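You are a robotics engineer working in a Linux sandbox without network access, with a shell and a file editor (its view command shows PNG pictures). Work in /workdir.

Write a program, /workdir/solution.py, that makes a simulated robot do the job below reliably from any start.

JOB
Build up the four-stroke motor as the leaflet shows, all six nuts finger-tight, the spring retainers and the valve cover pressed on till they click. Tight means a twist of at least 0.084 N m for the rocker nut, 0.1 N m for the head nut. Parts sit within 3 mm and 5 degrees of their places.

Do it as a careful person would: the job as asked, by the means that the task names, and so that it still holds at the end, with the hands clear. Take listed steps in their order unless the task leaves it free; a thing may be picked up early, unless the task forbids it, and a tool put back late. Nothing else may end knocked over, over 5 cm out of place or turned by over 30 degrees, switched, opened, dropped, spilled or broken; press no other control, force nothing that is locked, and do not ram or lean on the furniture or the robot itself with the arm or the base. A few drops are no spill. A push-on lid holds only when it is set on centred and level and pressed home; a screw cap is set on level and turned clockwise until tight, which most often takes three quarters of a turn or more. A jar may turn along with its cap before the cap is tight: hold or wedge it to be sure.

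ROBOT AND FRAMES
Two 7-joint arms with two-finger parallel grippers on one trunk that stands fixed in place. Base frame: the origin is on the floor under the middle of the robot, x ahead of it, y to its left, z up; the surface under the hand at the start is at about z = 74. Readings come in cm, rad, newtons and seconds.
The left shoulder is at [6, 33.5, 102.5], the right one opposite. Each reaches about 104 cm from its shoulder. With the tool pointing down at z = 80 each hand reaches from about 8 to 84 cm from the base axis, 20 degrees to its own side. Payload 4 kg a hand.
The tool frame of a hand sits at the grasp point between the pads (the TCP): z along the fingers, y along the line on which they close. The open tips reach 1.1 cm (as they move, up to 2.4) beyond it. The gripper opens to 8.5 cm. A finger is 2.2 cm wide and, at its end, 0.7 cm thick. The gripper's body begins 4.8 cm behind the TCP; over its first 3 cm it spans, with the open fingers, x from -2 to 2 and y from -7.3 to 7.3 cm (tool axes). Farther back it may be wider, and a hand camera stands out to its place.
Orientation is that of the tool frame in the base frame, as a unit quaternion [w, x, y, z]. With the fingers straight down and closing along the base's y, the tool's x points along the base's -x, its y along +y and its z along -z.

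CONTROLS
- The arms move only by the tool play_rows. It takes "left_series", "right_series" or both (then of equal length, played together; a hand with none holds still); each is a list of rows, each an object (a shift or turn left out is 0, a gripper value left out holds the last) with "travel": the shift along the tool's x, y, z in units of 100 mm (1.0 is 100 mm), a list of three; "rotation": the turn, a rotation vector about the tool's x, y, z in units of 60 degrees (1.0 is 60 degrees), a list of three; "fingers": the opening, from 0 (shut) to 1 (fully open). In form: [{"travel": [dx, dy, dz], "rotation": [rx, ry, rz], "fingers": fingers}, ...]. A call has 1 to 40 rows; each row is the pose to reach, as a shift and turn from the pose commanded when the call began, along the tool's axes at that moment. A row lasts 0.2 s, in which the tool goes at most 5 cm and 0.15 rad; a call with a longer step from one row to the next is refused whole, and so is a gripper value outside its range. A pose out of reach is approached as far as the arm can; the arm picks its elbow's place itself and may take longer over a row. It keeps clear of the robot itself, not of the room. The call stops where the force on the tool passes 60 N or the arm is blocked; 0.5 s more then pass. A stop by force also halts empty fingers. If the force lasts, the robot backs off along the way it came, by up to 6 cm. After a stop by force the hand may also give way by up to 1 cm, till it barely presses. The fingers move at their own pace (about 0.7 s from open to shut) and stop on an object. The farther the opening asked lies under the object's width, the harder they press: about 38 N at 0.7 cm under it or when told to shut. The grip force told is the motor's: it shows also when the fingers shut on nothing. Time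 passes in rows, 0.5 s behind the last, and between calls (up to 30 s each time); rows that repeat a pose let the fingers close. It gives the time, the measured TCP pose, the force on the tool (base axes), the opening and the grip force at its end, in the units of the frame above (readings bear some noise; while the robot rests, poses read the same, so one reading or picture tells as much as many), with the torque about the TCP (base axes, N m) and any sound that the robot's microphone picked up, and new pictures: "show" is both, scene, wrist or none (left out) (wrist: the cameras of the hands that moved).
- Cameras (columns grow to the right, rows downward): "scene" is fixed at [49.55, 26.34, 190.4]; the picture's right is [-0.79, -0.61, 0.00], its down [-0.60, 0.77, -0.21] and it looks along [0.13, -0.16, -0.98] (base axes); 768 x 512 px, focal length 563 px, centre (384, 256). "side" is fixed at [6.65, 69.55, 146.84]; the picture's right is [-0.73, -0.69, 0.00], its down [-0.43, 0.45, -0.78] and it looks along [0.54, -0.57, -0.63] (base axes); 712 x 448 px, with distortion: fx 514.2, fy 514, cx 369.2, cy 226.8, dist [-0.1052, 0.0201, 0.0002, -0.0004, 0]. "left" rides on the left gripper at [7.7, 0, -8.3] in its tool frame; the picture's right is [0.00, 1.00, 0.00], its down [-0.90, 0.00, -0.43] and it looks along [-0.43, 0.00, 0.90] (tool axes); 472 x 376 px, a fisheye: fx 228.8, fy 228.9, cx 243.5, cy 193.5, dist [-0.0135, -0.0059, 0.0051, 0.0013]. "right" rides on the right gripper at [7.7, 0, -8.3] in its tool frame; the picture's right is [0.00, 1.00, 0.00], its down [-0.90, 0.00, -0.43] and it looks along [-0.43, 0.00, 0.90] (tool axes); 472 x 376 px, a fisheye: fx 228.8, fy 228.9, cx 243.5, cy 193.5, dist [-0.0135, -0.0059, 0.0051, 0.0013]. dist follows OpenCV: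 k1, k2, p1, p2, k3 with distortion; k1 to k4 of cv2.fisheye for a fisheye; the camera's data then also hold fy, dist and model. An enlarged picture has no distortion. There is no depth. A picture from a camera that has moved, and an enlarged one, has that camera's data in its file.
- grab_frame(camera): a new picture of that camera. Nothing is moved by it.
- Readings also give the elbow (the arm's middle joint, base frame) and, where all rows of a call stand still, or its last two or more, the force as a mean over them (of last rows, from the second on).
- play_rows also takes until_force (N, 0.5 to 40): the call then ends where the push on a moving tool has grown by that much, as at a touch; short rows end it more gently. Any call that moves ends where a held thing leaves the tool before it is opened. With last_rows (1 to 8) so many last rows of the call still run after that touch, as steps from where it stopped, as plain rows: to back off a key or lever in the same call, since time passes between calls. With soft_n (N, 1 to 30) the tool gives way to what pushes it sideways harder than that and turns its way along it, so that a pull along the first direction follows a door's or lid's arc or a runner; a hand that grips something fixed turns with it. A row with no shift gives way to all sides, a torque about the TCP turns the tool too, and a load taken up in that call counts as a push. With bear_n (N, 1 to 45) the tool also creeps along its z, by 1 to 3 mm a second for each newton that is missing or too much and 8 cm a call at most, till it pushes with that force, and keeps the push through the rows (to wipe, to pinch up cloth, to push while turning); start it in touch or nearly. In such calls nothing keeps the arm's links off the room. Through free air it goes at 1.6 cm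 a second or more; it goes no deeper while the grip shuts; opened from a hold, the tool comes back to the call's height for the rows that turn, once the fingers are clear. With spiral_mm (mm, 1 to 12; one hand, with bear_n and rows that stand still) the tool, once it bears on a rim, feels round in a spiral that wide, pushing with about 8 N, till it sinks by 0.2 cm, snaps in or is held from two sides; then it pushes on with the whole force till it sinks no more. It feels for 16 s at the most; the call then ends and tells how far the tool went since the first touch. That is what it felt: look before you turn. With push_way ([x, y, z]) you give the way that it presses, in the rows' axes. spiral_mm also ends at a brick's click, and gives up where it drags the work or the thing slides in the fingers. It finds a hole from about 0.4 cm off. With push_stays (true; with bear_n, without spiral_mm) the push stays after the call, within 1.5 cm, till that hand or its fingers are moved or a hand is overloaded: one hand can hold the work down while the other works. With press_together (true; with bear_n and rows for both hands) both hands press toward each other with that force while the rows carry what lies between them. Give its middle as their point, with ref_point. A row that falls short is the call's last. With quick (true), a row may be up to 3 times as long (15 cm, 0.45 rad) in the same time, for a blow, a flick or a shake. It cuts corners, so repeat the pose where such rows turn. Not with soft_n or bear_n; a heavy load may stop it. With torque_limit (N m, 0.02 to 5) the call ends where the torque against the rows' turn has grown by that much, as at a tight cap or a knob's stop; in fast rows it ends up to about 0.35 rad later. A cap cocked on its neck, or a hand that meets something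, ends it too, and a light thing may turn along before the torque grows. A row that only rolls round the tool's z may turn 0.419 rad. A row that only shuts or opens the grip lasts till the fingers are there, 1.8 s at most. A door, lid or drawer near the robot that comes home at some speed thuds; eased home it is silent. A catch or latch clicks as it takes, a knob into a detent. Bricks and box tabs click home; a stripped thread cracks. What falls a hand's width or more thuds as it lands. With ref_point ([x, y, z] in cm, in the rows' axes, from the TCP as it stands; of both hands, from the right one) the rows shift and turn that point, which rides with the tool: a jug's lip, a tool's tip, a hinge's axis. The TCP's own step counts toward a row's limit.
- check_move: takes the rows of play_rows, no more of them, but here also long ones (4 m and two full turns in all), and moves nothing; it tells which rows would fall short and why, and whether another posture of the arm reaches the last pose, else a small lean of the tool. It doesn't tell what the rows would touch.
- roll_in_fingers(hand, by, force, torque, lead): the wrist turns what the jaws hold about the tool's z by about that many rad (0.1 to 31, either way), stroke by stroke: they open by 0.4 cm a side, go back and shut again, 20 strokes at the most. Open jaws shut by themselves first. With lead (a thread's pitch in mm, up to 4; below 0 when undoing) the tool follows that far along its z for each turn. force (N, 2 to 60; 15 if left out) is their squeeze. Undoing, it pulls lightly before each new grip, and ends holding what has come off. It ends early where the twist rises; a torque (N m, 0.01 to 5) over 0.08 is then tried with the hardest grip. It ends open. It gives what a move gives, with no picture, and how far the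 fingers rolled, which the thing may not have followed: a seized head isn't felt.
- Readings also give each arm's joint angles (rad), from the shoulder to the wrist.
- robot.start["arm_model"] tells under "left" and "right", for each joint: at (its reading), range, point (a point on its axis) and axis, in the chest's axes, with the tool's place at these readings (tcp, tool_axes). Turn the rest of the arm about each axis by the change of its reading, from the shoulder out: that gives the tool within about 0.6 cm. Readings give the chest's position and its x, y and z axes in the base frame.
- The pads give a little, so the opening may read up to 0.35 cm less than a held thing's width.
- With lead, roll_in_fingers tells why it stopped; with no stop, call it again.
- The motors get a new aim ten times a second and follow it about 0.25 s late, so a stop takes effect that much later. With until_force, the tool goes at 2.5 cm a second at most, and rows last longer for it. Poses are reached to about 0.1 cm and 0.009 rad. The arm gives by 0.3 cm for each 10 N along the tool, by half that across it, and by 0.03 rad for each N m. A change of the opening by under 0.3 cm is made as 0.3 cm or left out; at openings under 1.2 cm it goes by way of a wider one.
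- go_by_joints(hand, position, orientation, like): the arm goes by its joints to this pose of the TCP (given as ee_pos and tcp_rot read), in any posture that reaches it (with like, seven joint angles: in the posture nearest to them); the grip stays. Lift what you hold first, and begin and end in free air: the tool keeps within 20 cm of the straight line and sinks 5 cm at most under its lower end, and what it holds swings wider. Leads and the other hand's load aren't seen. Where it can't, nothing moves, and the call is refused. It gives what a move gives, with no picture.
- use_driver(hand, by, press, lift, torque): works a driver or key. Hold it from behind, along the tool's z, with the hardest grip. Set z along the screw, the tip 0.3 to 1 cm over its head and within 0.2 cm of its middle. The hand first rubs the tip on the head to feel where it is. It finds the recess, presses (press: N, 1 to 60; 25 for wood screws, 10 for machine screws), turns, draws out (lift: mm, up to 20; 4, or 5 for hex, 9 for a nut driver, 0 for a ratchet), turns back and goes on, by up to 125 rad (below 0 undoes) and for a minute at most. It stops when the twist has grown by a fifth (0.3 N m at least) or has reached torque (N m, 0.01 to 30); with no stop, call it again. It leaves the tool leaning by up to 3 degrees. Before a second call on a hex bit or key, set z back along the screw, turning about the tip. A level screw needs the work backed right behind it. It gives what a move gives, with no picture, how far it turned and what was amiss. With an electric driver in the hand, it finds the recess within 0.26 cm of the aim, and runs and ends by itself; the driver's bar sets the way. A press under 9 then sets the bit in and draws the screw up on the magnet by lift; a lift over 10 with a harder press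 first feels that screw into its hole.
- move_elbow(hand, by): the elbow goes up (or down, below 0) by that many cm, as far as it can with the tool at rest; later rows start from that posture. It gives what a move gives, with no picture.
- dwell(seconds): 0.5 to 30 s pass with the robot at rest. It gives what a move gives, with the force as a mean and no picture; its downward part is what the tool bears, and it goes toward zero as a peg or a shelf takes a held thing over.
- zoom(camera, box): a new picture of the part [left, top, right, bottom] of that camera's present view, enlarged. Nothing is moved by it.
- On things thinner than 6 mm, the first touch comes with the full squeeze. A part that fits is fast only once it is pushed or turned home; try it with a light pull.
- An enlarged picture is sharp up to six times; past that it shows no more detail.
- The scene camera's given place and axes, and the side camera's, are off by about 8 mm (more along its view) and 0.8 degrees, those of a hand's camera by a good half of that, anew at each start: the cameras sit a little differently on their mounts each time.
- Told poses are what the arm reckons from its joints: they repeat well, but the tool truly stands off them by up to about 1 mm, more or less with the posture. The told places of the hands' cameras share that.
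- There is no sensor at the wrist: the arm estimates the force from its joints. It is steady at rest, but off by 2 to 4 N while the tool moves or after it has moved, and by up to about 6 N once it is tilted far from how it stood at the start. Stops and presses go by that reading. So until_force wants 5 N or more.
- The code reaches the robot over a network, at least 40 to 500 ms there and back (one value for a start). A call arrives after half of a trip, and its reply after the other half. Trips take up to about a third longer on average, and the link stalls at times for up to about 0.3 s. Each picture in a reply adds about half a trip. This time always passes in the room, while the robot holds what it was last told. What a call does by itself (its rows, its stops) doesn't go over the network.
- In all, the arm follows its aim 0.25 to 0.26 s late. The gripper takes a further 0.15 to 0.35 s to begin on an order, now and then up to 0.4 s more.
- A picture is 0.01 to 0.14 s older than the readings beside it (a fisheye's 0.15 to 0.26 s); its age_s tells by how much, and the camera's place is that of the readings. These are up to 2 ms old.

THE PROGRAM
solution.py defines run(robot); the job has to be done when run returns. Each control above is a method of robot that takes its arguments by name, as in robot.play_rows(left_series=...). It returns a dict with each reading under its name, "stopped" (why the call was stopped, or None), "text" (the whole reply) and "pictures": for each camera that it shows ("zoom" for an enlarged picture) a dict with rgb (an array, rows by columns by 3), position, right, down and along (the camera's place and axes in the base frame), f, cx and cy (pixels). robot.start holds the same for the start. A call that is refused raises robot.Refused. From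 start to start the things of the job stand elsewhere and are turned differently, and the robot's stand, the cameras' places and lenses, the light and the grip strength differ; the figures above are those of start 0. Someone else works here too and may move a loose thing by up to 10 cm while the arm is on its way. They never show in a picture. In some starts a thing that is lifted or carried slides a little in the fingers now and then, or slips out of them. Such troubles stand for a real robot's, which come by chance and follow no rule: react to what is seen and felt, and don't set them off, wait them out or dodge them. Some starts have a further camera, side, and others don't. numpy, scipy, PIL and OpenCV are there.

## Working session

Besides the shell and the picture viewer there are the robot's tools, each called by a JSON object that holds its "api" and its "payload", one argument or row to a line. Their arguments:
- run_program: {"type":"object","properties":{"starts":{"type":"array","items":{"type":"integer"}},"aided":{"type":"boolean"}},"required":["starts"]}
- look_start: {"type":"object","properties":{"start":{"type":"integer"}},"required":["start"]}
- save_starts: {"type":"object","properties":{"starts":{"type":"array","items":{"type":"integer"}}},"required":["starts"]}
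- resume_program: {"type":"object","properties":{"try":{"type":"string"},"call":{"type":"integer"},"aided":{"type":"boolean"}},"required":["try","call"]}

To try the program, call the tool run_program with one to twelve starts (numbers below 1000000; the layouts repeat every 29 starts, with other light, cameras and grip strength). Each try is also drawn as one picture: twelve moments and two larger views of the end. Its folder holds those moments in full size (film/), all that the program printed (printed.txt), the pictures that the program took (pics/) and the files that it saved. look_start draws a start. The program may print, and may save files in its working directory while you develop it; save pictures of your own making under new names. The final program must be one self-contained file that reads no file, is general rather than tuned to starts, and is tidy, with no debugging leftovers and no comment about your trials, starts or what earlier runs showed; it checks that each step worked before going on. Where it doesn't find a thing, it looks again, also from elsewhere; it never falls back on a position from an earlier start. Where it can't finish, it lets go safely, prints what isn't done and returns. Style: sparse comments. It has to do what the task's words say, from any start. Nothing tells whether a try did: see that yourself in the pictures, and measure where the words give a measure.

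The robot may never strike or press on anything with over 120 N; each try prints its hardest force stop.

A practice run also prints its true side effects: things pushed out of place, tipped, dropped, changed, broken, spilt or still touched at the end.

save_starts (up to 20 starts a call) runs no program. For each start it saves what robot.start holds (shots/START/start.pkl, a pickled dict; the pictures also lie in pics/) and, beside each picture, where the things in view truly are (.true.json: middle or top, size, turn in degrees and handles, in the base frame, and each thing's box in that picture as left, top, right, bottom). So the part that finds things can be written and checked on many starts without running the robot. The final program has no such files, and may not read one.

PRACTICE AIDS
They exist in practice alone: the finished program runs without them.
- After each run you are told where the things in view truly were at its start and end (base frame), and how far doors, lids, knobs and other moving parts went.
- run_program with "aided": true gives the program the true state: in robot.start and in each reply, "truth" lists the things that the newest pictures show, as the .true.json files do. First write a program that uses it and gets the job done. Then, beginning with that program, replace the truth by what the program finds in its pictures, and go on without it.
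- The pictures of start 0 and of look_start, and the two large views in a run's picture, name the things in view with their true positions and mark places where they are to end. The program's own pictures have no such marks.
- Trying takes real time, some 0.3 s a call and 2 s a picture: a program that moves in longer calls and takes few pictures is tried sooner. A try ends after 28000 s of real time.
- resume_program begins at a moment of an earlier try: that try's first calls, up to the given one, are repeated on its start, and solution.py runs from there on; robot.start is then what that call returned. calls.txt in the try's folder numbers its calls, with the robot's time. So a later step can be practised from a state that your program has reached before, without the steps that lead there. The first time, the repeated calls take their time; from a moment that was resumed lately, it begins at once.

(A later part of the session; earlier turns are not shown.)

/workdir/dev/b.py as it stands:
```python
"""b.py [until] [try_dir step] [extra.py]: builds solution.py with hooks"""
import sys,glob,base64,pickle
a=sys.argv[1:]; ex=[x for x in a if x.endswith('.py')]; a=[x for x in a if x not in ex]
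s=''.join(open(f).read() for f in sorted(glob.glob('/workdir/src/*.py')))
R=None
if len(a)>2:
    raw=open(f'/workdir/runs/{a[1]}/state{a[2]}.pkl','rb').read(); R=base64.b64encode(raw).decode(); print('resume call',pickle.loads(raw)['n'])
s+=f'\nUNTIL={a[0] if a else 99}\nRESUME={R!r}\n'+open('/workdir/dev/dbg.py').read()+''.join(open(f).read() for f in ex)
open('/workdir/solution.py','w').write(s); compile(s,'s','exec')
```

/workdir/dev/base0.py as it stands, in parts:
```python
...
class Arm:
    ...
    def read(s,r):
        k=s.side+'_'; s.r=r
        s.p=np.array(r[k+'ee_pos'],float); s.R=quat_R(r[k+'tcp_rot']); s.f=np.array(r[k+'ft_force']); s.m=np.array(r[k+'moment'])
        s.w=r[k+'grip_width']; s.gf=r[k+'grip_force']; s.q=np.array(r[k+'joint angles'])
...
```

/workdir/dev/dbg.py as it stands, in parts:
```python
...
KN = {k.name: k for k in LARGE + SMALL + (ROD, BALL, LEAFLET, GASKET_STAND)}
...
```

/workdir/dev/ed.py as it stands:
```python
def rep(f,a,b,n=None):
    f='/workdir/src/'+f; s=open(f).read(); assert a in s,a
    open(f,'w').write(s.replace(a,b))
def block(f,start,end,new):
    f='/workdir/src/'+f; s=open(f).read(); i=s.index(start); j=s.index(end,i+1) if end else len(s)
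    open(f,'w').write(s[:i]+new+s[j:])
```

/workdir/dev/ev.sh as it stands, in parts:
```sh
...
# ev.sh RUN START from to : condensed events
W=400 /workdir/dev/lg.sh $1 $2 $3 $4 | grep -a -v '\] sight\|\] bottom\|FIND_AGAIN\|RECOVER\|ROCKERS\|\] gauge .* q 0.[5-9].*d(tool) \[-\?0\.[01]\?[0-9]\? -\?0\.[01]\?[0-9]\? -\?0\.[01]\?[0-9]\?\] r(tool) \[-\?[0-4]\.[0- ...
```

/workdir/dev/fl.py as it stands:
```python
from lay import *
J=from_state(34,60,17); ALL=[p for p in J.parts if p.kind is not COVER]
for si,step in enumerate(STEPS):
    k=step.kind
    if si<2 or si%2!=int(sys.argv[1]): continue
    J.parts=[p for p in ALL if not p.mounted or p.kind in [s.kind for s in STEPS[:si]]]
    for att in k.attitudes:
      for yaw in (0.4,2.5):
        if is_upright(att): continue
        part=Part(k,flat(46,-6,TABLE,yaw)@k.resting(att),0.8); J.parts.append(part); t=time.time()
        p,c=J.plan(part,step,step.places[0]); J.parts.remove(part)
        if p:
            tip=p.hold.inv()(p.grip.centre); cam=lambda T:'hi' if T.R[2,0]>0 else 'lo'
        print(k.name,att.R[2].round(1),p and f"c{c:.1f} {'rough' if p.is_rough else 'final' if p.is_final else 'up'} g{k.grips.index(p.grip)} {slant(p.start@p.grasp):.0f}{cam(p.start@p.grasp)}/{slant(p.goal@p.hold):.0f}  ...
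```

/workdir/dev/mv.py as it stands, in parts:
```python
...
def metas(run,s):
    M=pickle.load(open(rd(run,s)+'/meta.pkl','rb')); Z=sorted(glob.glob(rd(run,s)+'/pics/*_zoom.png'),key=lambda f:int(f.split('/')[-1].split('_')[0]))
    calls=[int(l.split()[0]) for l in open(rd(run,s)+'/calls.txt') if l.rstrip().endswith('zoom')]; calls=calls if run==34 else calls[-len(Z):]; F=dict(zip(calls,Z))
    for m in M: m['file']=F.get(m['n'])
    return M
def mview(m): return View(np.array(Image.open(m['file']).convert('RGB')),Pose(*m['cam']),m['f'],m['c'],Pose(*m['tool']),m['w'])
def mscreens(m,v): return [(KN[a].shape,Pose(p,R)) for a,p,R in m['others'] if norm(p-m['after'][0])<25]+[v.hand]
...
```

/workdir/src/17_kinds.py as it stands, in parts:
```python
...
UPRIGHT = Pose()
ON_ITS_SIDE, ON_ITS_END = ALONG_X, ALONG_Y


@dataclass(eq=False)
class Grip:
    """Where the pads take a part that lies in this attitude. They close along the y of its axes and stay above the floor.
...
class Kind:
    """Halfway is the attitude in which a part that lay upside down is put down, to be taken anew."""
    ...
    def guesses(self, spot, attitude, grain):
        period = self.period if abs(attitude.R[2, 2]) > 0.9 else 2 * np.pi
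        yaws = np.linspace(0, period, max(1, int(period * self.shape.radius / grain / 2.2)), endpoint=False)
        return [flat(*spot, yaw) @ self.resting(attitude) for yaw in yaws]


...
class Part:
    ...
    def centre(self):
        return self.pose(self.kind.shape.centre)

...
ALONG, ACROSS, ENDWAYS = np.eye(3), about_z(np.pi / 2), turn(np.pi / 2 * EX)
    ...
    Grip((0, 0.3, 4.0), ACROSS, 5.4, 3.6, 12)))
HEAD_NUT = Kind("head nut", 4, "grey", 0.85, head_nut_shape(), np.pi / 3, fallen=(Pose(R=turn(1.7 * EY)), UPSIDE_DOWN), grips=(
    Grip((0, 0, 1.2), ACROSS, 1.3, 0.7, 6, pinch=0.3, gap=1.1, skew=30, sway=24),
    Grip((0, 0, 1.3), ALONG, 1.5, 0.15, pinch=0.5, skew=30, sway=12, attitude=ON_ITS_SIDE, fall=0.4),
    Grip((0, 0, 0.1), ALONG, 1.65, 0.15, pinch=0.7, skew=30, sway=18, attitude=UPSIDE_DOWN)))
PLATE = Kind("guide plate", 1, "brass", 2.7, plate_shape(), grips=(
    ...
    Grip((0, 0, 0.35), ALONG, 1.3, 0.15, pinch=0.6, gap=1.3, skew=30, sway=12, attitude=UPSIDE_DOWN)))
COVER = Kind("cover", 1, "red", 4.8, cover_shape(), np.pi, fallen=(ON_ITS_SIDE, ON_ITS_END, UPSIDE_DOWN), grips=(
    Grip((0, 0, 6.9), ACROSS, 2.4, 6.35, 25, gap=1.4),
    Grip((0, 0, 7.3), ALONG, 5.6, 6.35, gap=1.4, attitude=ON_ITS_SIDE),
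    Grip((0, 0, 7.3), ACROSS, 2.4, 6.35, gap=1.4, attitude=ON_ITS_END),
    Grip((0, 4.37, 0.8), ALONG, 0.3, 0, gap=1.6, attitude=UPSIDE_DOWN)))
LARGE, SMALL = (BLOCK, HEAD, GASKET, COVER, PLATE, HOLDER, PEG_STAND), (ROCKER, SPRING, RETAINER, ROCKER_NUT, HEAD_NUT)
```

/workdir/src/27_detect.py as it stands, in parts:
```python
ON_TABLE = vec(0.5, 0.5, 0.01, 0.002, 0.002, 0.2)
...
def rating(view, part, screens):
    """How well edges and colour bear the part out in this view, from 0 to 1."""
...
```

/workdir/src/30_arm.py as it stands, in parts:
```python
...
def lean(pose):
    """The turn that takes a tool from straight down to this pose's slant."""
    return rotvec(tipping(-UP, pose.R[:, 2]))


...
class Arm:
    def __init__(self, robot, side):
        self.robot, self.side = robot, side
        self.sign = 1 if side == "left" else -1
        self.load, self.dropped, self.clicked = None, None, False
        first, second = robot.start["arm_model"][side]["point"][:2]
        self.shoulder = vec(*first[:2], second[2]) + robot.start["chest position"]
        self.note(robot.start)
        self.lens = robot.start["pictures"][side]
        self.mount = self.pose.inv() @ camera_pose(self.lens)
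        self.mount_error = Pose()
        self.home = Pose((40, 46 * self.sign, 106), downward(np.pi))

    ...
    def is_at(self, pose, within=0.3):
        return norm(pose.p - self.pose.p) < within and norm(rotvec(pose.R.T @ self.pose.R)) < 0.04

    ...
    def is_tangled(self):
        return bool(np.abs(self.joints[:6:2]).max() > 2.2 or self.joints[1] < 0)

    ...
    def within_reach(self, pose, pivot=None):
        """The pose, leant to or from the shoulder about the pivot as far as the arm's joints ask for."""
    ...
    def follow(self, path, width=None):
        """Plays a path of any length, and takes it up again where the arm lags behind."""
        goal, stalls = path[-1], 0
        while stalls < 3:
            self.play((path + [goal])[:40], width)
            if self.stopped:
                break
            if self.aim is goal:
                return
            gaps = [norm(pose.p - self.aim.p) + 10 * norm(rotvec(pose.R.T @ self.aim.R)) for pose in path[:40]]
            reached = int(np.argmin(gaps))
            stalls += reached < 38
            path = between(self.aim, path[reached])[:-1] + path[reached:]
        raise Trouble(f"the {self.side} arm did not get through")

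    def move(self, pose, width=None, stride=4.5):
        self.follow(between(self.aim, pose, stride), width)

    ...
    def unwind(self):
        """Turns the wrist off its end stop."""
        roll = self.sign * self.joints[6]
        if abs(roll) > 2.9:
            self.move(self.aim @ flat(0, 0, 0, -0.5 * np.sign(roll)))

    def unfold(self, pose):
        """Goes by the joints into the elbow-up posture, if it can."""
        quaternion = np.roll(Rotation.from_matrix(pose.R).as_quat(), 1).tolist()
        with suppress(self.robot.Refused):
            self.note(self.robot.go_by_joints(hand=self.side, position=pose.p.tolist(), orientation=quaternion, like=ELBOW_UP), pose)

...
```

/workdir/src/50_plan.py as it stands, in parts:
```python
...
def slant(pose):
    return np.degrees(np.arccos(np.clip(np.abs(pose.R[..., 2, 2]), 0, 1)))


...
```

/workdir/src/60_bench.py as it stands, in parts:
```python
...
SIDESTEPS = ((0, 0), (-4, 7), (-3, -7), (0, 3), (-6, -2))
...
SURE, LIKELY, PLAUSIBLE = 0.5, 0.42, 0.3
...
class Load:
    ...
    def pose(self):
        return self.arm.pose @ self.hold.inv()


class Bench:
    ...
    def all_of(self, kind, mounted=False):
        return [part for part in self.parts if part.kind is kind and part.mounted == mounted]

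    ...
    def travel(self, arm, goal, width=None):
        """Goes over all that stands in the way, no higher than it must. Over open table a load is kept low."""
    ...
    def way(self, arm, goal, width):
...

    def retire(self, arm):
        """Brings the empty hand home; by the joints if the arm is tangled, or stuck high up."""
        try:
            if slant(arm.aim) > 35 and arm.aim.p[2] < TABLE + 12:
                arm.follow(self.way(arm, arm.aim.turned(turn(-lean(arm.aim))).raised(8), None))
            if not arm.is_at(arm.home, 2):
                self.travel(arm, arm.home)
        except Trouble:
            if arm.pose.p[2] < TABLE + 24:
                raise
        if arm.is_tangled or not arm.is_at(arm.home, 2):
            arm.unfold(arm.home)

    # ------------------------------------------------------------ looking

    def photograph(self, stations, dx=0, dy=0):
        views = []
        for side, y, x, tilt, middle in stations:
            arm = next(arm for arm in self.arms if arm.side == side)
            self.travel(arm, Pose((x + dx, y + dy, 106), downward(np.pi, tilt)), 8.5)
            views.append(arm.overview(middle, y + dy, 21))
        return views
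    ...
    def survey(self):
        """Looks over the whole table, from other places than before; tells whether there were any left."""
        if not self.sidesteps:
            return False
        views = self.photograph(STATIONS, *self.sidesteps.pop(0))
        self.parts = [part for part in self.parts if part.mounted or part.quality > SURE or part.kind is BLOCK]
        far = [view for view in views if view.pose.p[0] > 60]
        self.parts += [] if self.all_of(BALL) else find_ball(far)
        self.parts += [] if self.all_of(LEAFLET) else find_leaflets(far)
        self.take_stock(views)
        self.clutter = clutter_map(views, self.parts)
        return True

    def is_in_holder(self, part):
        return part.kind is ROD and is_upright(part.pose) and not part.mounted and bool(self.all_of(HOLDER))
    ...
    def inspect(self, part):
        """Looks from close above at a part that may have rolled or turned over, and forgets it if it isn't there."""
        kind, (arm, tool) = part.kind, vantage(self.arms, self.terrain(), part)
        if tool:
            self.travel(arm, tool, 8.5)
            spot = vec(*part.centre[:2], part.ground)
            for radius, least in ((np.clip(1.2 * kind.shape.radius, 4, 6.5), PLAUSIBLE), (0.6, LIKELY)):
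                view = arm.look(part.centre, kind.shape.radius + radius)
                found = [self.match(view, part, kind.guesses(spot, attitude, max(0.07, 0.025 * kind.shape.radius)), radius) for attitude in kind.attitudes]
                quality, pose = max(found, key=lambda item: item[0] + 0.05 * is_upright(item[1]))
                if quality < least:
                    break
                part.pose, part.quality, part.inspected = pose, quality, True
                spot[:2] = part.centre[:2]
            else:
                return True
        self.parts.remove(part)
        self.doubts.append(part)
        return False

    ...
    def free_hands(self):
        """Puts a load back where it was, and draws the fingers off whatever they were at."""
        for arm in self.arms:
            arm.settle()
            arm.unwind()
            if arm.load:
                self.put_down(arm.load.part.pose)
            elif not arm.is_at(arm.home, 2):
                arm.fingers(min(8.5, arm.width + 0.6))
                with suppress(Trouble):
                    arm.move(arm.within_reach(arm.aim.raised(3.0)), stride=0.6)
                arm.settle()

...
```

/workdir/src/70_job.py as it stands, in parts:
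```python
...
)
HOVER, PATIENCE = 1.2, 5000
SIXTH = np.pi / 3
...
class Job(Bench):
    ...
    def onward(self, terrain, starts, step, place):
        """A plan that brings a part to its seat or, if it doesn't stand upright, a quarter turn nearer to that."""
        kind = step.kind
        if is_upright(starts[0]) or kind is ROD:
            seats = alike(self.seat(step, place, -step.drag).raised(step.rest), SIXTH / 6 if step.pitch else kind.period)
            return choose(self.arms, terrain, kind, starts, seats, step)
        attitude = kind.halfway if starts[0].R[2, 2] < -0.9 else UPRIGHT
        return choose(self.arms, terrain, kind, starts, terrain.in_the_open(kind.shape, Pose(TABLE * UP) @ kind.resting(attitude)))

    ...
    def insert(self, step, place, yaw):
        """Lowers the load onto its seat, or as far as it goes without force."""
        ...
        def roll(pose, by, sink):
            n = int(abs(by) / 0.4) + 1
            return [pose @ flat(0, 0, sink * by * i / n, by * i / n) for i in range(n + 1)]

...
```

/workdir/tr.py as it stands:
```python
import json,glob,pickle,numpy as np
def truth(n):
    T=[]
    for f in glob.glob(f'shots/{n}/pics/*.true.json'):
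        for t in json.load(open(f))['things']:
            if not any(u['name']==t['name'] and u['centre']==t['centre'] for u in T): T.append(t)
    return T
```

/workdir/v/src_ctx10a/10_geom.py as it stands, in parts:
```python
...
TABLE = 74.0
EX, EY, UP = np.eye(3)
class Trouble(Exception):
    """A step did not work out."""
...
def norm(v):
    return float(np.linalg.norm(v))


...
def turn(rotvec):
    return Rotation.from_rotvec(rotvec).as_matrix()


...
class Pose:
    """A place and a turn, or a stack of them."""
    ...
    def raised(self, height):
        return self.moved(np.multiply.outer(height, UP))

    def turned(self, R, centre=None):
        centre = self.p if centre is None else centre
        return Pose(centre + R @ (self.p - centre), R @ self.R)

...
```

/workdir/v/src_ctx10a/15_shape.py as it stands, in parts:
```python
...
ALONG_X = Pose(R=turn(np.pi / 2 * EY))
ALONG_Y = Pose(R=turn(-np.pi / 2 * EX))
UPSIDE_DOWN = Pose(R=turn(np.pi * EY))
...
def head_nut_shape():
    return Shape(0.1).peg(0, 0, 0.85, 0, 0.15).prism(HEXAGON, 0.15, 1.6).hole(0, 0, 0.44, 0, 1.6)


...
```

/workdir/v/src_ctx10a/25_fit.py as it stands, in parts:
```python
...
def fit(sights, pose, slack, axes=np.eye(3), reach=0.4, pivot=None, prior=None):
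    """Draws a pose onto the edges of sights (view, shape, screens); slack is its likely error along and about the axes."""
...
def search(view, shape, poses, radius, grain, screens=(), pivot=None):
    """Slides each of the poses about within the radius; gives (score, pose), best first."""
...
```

```bash
cd /workdir && cp -r src v/src_ctx11 && cat > /tmp/e.py <<'EOF'
import sys; sys.path.insert(0,'/workdir/dev')
from ed import *
K,A,B,J='src/17_kinds.py','src/30_arm.py','src/60_bench.py','src/70_job.py'
rep(K,'''HEAD_NUT = Kind("head nut", 4, "grey", 0.85, head_nut_shape(), np.pi / 3, fallen=(Pose(R=turn(1.7 * EY)), UPSIDE_DOWN), grips=(
''','''HEAD_NUT = Kind("head nut", 4, "grey", 0.85, head_nut_shape(), np.pi / 3, fallen=(ON_A_FLAT, ON_A_CORNER, UPSIDE_DOWN), grips=(
''')
rep(K,'''    Grip((0, 0, 1.3), ALONG, 1.5, 0.15, pinch=0.5, skew=30, sway=12, attitude=ON_ITS_SIDE, fall=0.4),
''','''    Grip((0, 0, 1.3), ALONG, 1.5, 0.15, pinch=0.5, skew=30, sway=12, attitude=ON_A_FLAT, fall=0.4),
    Grip((0, 0, 1.3), ACROSS, 1.35, 0.15, pinch=0.4, gap=1.2, skew=30, sway=12, attitude=ON_A_CORNER, fall=0.4),
''')
rep(K,'''ON_ITS_SIDE, ON_ITS_END = ALONG_X, ALONG_Y
''','''ON_ITS_SIDE, ON_ITS_END = ALONG_X, ALONG_Y
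ON_A_FLAT, ON_A_CORNER, ON_HANDLE_AND_EDGE = (Pose(R=turn(spin)) for spin in (1.7 * EY, -1.61 * EX, 2.66 * EY))
''')
rep(K,'fallen=(ON_ITS_SIDE, ON_ITS_END, UPSIDE_DOWN), grips','fallen=(ON_ITS_SIDE, ON_ITS_END, UPSIDE_DOWN, ON_HANDLE_AND_EDGE), grips')
rep(J,'starts[0].R[2, 2] < -0.9 else','starts[0].R[2, 2] < -0.7 else')
rep(J,'HOVER, PATIENCE = 1.2, 5000','HOVER, PATIENCE = 1.2, 3600')
rep(A,'self.load, self.dropped, self.clicked = None, None, False','self.load, self.dropped, self.clicked, self.jams = None, None, False, 0')
rep(A,'return bool(np.abs(self.joints[:6:2]).max() > 2.2 or self.joints[1] < 0)','return bool(self.jams or np.abs(self.joints[:6:2]).max() > 2.2 or self.joints[1] < 0)')
rep(A,'''        raise Trouble(f"the {self.side} arm did not get through")''','''        self.jams += not self.stopped
        raise Trouble(f"the {self.side} arm did not get through")''')
rep(A,'''        quaternion = np.roll(Rotation.from_matrix(pose.R).as_quat(), 1).tolist()
''','''        self.jams, quaternion = 0, np.roll(Rotation.from_matrix(pose.R).as_quat(), 1).tolist()
''')
block(B,'    def retire(self, arm):','    # ------------------------------------------------------------ looking','''    def retire(self, arm):
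        """Brings the empty hand home."""
        with suppress(Trouble):
            if slant(arm.aim) > 35 and arm.aim.p[2] < TABLE + 12:
                arm.follow(self.way(arm, arm.aim.turned(turn(-lean(arm.aim))).raised(8), None))
            if not arm.is_at(arm.home, 2):
                self.travel(arm, arm.home)
        if arm.is_tangled or not arm.is_at(arm.home, 2):
            self.untangle(arm)

    @staticmethod
    def untangle(arm):
        """Rises as far as the arm will, and goes home from there by the joints."""
        with suppress(Trouble):
            arm.unwind()
            arm.move(arm.within_reach(arm.aim.raised(arm.home.p[2] - arm.aim.p[2])), stride=2.0)
        if arm.pose.p[2] < TABLE + 24:
            raise Trouble(f"the {arm.side} arm is stuck")
        arm.unfold(arm.home)

''')
rep(B,'''            arm.unwind()
            if arm.load:
                self.put_down''','''            arm.unwind()
            if arm.load and arm.jams > 1:
                self.untangle(arm)
            if arm.load:
                self.put_down''')
rep(B,'''            for radius, least in ((np.clip(1.2 * kind.shape.radius, 4, 6.5), PLAUSIBLE), (0.6, LIKELY)):
''','''            is_strict = kind in SMALL and len(self.sidesteps) > len(SIDESTEPS) - 2
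            for radius, least in ((np.clip(1.2 * kind.shape.radius, 4, 6.5), PLAUSIBLE), (1.5, SURE if is_strict else LIKELY)):
''')
rep(B,'''            else:
                return True
        self.parts.remove(part)''','''            else:
                if all(other is part or norm(other.centre - part.centre) > 0.5 for other in self.all_of(kind)):
                    return True
        self.parts.remove(part)''')
EOF
python /tmp/e.py && sed -n '/    def retire/,/looking/p' src/60_bench.py && cat dev/fl.py dev/att.py && grep -a -c "did not get through" runs/034*/log.txt
```

```text
Traceback (most recent call last):
  File "/tmp/e.py", line 4, in <module>
    rep(K,'''HEAD_NUT = Kind("head nut", 4, "grey", 0.85, head_nut_shape(), np.pi / 3, fallen=(Pose(R=turn(1.7 * EY)), UPSIDE_DOWN), grips=(
    ~~~^^^^^^^^^^^^^^^^^^^^^^^^^^^^^^^^^^^^^^^^^^^^^^^^^^^^^^^^^^^^^^^^^^^^^^^^^^^^^^^^^^^^^^^^^^^^^^^^^^^^^^^^^^^^^^^^^^^^^^^^^^^^^^^^^^^^^
  File "/workdir/dev/ed.py", line 2, in rep
    f='/workdir/src/'+f; s=open(f).read(); assert a in s,a
                           ~~~~^^^
FileNotFoundError: [Errno 2] No such file or directory: '/workdir/src/src/17_kinds.py'
```

```bash
cd /workdir && cat dev/ed.py; sed -i "s#'src/#'#g" /tmp/e.py && python /tmp/e.py && sed -n '/    def retire/,/looking/p' src/60_bench.py && cat dev/fl.py dev/att.py && grep -a -c "did not get through" runs/034*/log.txt
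```

```text
def rep(f,a,b,n=None):
    f='/workdir/src/'+f; s=open(f).read(); assert a in s,a
    open(f,'w').write(s.replace(a,b))
def block(f,start,end,new):
    f='/workdir/src/'+f; s=open(f).read(); i=s.index(start); j=s.index(end,i+1) if end else len(s)
    open(f,'w').write(s[:i]+new+s[j:])
    def retire(self, arm):
        """Brings the empty hand home."""
        with suppress(Trouble):
            if slant(arm.aim) > 35 and arm.aim.p[2] < TABLE + 12:
                arm.follow(self.way(arm, arm.aim.turned(turn(-lean(arm.aim))).raised(8), None))
            if not arm.is_at(arm.home, 2):
                self.travel(arm, arm.home)
        if arm.is_tangled or not arm.is_at(arm.home, 2):
            self.untangle(arm)

    @staticmethod
    def untangle(arm):
        """Rises as far as the arm will, and goes home from there by the joints."""
        with suppress(Trouble):
            arm.unwind()
            arm.move(arm.within_reach(arm.aim.raised(arm.home.p[2] - arm.aim.p[2])), stride=2.0)
        if arm.pose.p[2] < TABLE + 24:
            raise Trouble(f"the {arm.side} arm is stuck")
        arm.unfold(arm.home)

    # ------------------------------------------------------------ looking
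from lay import *
J=from_state(34,60,17); ALL=[p for p in J.parts if p.kind is not COVER]
for si,step in enumerate(STEPS):
    k=step.kind
    if si<2 or si%2!=int(sys.argv[1]): continue
    J.parts=[p for p in ALL if not p.mounted or p.kind in [s.kind for s in STEPS[:si]]]
    for att in k.attitudes:
      for yaw in (0.4,2.5):
        if is_upright(att): continue
        part=Part(k,flat(46,-6,TABLE,yaw)@k.resting(att),0.8); J.parts.append(part); t=time.time()
        p,c=J.plan(part,step,step.places[0]); J.parts.remove(part)
        if p:
            tip=p.hold.inv()(p.grip.centre); cam=lambda T:'hi' if T.R[2,0]>0 else 'lo'
        print(k.name,att.R[2].round(1),p and f"c{c:.1f} {'rough' if p.is_rough else 'final' if p.is_final else 'up'} g{k.grips.index(p.grip)} {slant(p.start@p.grasp):.0f}{cam(p.start@p.grasp)}/{slant(p.goal@p.hold):.0f} fall {p.fall:.2f} x{tip[0]:.2f} t{tip_depth(p.grip.width)-tip[2]:.2f}",'%.1fs'%(time.time()-t),flush=True)
from lay import *
import re
TILTED=Pose(R=turn(1.708*EY))
def match(view,part,screens,guesses,radius):
    shape=part.kind.shape
    ranked=search(view,shape,guesses,radius,np.clip(0.02*shape.radius,0.04,0.1),screens)
    seen=[Part(part.kind,fit([(view,shape,screens)],pose,ON_TABLE,reach=0.2)) for _,pose in ranked[:3]]
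    return max((rating(view,one,screens) for one in seen),default=0)
for s in eval(sys.argv[1]):
    L={int(l[1:].split()[0]):l for l in open(rd(34,s)+'/log.txt',errors='ignore') if '] locate' in l}; cnt={}
    for m in metas(34,s):
        k=KN[m['kind']]
        if m['tag']!='locate' or k not in SMALL or not m['file'] or not os.path.exists(m['file']) or m['n'] not in L: continue
        t=re.search(r'TRUE (.*?) \[(.*?)\] y\S+ t(\S+)',L[m['n']]) or (0,'','9 9 9','None'); d=np.array(t[2].split(),float); tilt=float(t[3] if t[3]!='None' else -1)
        key=(k.name,round(tilt/90)); cnt[key]=cnt.get(key,0)+1
        if cnt[key]>3 or (round(tilt/90)==0 and k is not RETAINER) or k is ROCKER_NUT: continue
        v=mview(m); part=Part(k,Pose(*m['after'])); sc=mscreens(m,v); t0=time.time()
        q=[match(v,part,sc,k.guesses((*part.centre[:2],part.ground),a,0.07),0.6) for a in (UPRIGHT,TILTED if k is HEAD_NUT else ON_ITS_SIDE,UPSIDE_DOWN)]
        el=np.degrees(np.arcsin(unit(v.pose.p-part.centre)[2]))
        print(k.name.replace(' ','_'),'true',round(tilt) if norm(d)<1 and k.name.split()[-1] in t[1] else '??',s,m['n'],'el%.0f'%el,*np.round(q,2),'%.1fs'%(time.time()-t0),flush=True)
runs/034_start59/log.txt:0
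runs/034_start60/log.txt:0
runs/034_start61/log.txt:0
runs/034_start62/log.txt:0
runs/034_start64/log.txt:0
runs/034_start72/log.txt:0
runs/034_start73/log.txt:0
runs/034_start74/log.txt:21
runs/034_start79/log.txt:0
runs/034_start84/log.txt:1
runs/034_start85/log.txt:0
runs/034_start86/log.txt:0
```

```bash
cd /workdir && python dev/b.py && cat > dev/att2.py <<'EOF'
from lay import *
for s,ns in ((8,(218,624,278,629,804,834,838)),(11,(218,441))):
  for m in metas(35,s):
    if m['n'] in ns and m['tag']=='inspect':
        k=KN[m['kind']]; v=mview(m); part=Part(k,Pose(*m['after'])); sc=mscreens(m,v); t0=time.time(); q=[]
        for a in k.attitudes:
            r=1.5 if k is not COVER else 3
            g=k.guesses((*part.centre[:2],TABLE),a,max(.07,.025*k.shape.radius))
            ranked=search(v,k.shape,g,r,np.clip(0.02*max(k.shape.radius,r),0.04,0.1),sc)
            q.append(max((rating(v,Part(k,fit([(v,k.shape,sc)],pose,ON_TABLE,reach=0.2)),sc) for _,pose in ranked[:3]),default=0))
        print(s,m['n'],k.name,np.round(q,2),'%.1fs'%(time.time()-t0),flush=True)
EOF
cd dev && sed -i 's/if si<2 or si%2!=int(sys.argv\[1\]): continue/if str(si) not in sys.argv[1].split(","): continue/; s/for yaw in (0.4,2.5)/for yaw in (0.4,)/' fl.py && (timeout 100 python fl.py 2,9 > /tmp/fl.txt 2>&1 &  timeout 100 python att2.py; wait; cat /tmp/fl.txt)
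```

```text
8 218 head nut [0.36 0.43 0.62 0.31] 1.5s
8 278 head nut [0.22 0.72 0.44 0.3 ] 1.0s
8 624 head nut [0.32 0.37 0.57 0.34] 1.5s
8 629 head nut [0.1  0.46 0.3  0.17] 0.5s
8 804 cover [0.21 0.26 0.23 0.41 0.8 ] 1.0s
8 834 cover [0.23 0.16 0.28 0.42 0.9 ] 1.2s
8 838 cover [0.19 0.32 0.23 0.34 0.9 ] 1.3s
11 218 head nut [0.28 0.49 0.54 0.28] 0.7s
11 441 rocker [0.91 0.64 0.9 ] 1.0s
head nut [-1.   0.  -0.1] c18.8 rough g1 2lo/2 fall 0.00 x0.30 t0.55 0.7s
head nut [ 0. -1. -0.] c14.8 up g2 47hi/45 fall 0.12 x-0.40 t0.30 0.4s
head nut [-0.  0. -1.] c14.0 up g3 40hi/50 fall 0.00 x0.50 t0.40 0.4s
cover [-1.  0.  0.] c16.1 rough g1 0lo/0 fall 0.00 x-0.00 t1.20 0.9s
cover [ 0. -1.  0.] c13.6 up g2 45hi/45 fall 0.00 x0.45 t0.65 0.3s
cover [-0.  0. -1.] c13.3 up g3 45hi/45 fall 0.00 x-0.00 t1.20 0.4s
cover [-0.5  0.  -0.9] c6.8 up g3 32lo/30 fall 0.00 x-0.00 t1.20 0.6s
```

```bash
cd /workdir && python dev/b.py && python - <<'EOF'
import ast,sys
src=open('/workdir/solution.py').read(); print(len(src.splitlines()))
EOF
python -m pyflakes solution.py 2>&1 | head; df -h /workdir | tail -1; free -m | head -2
```

```text
2326
python3.13: No module named pyflakes
/dev/vda        252G  9.2G   73G  12% /
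               total        used        free      shared  buff/cache   available
Mem:            3984         460        3117          13         702        3524
```

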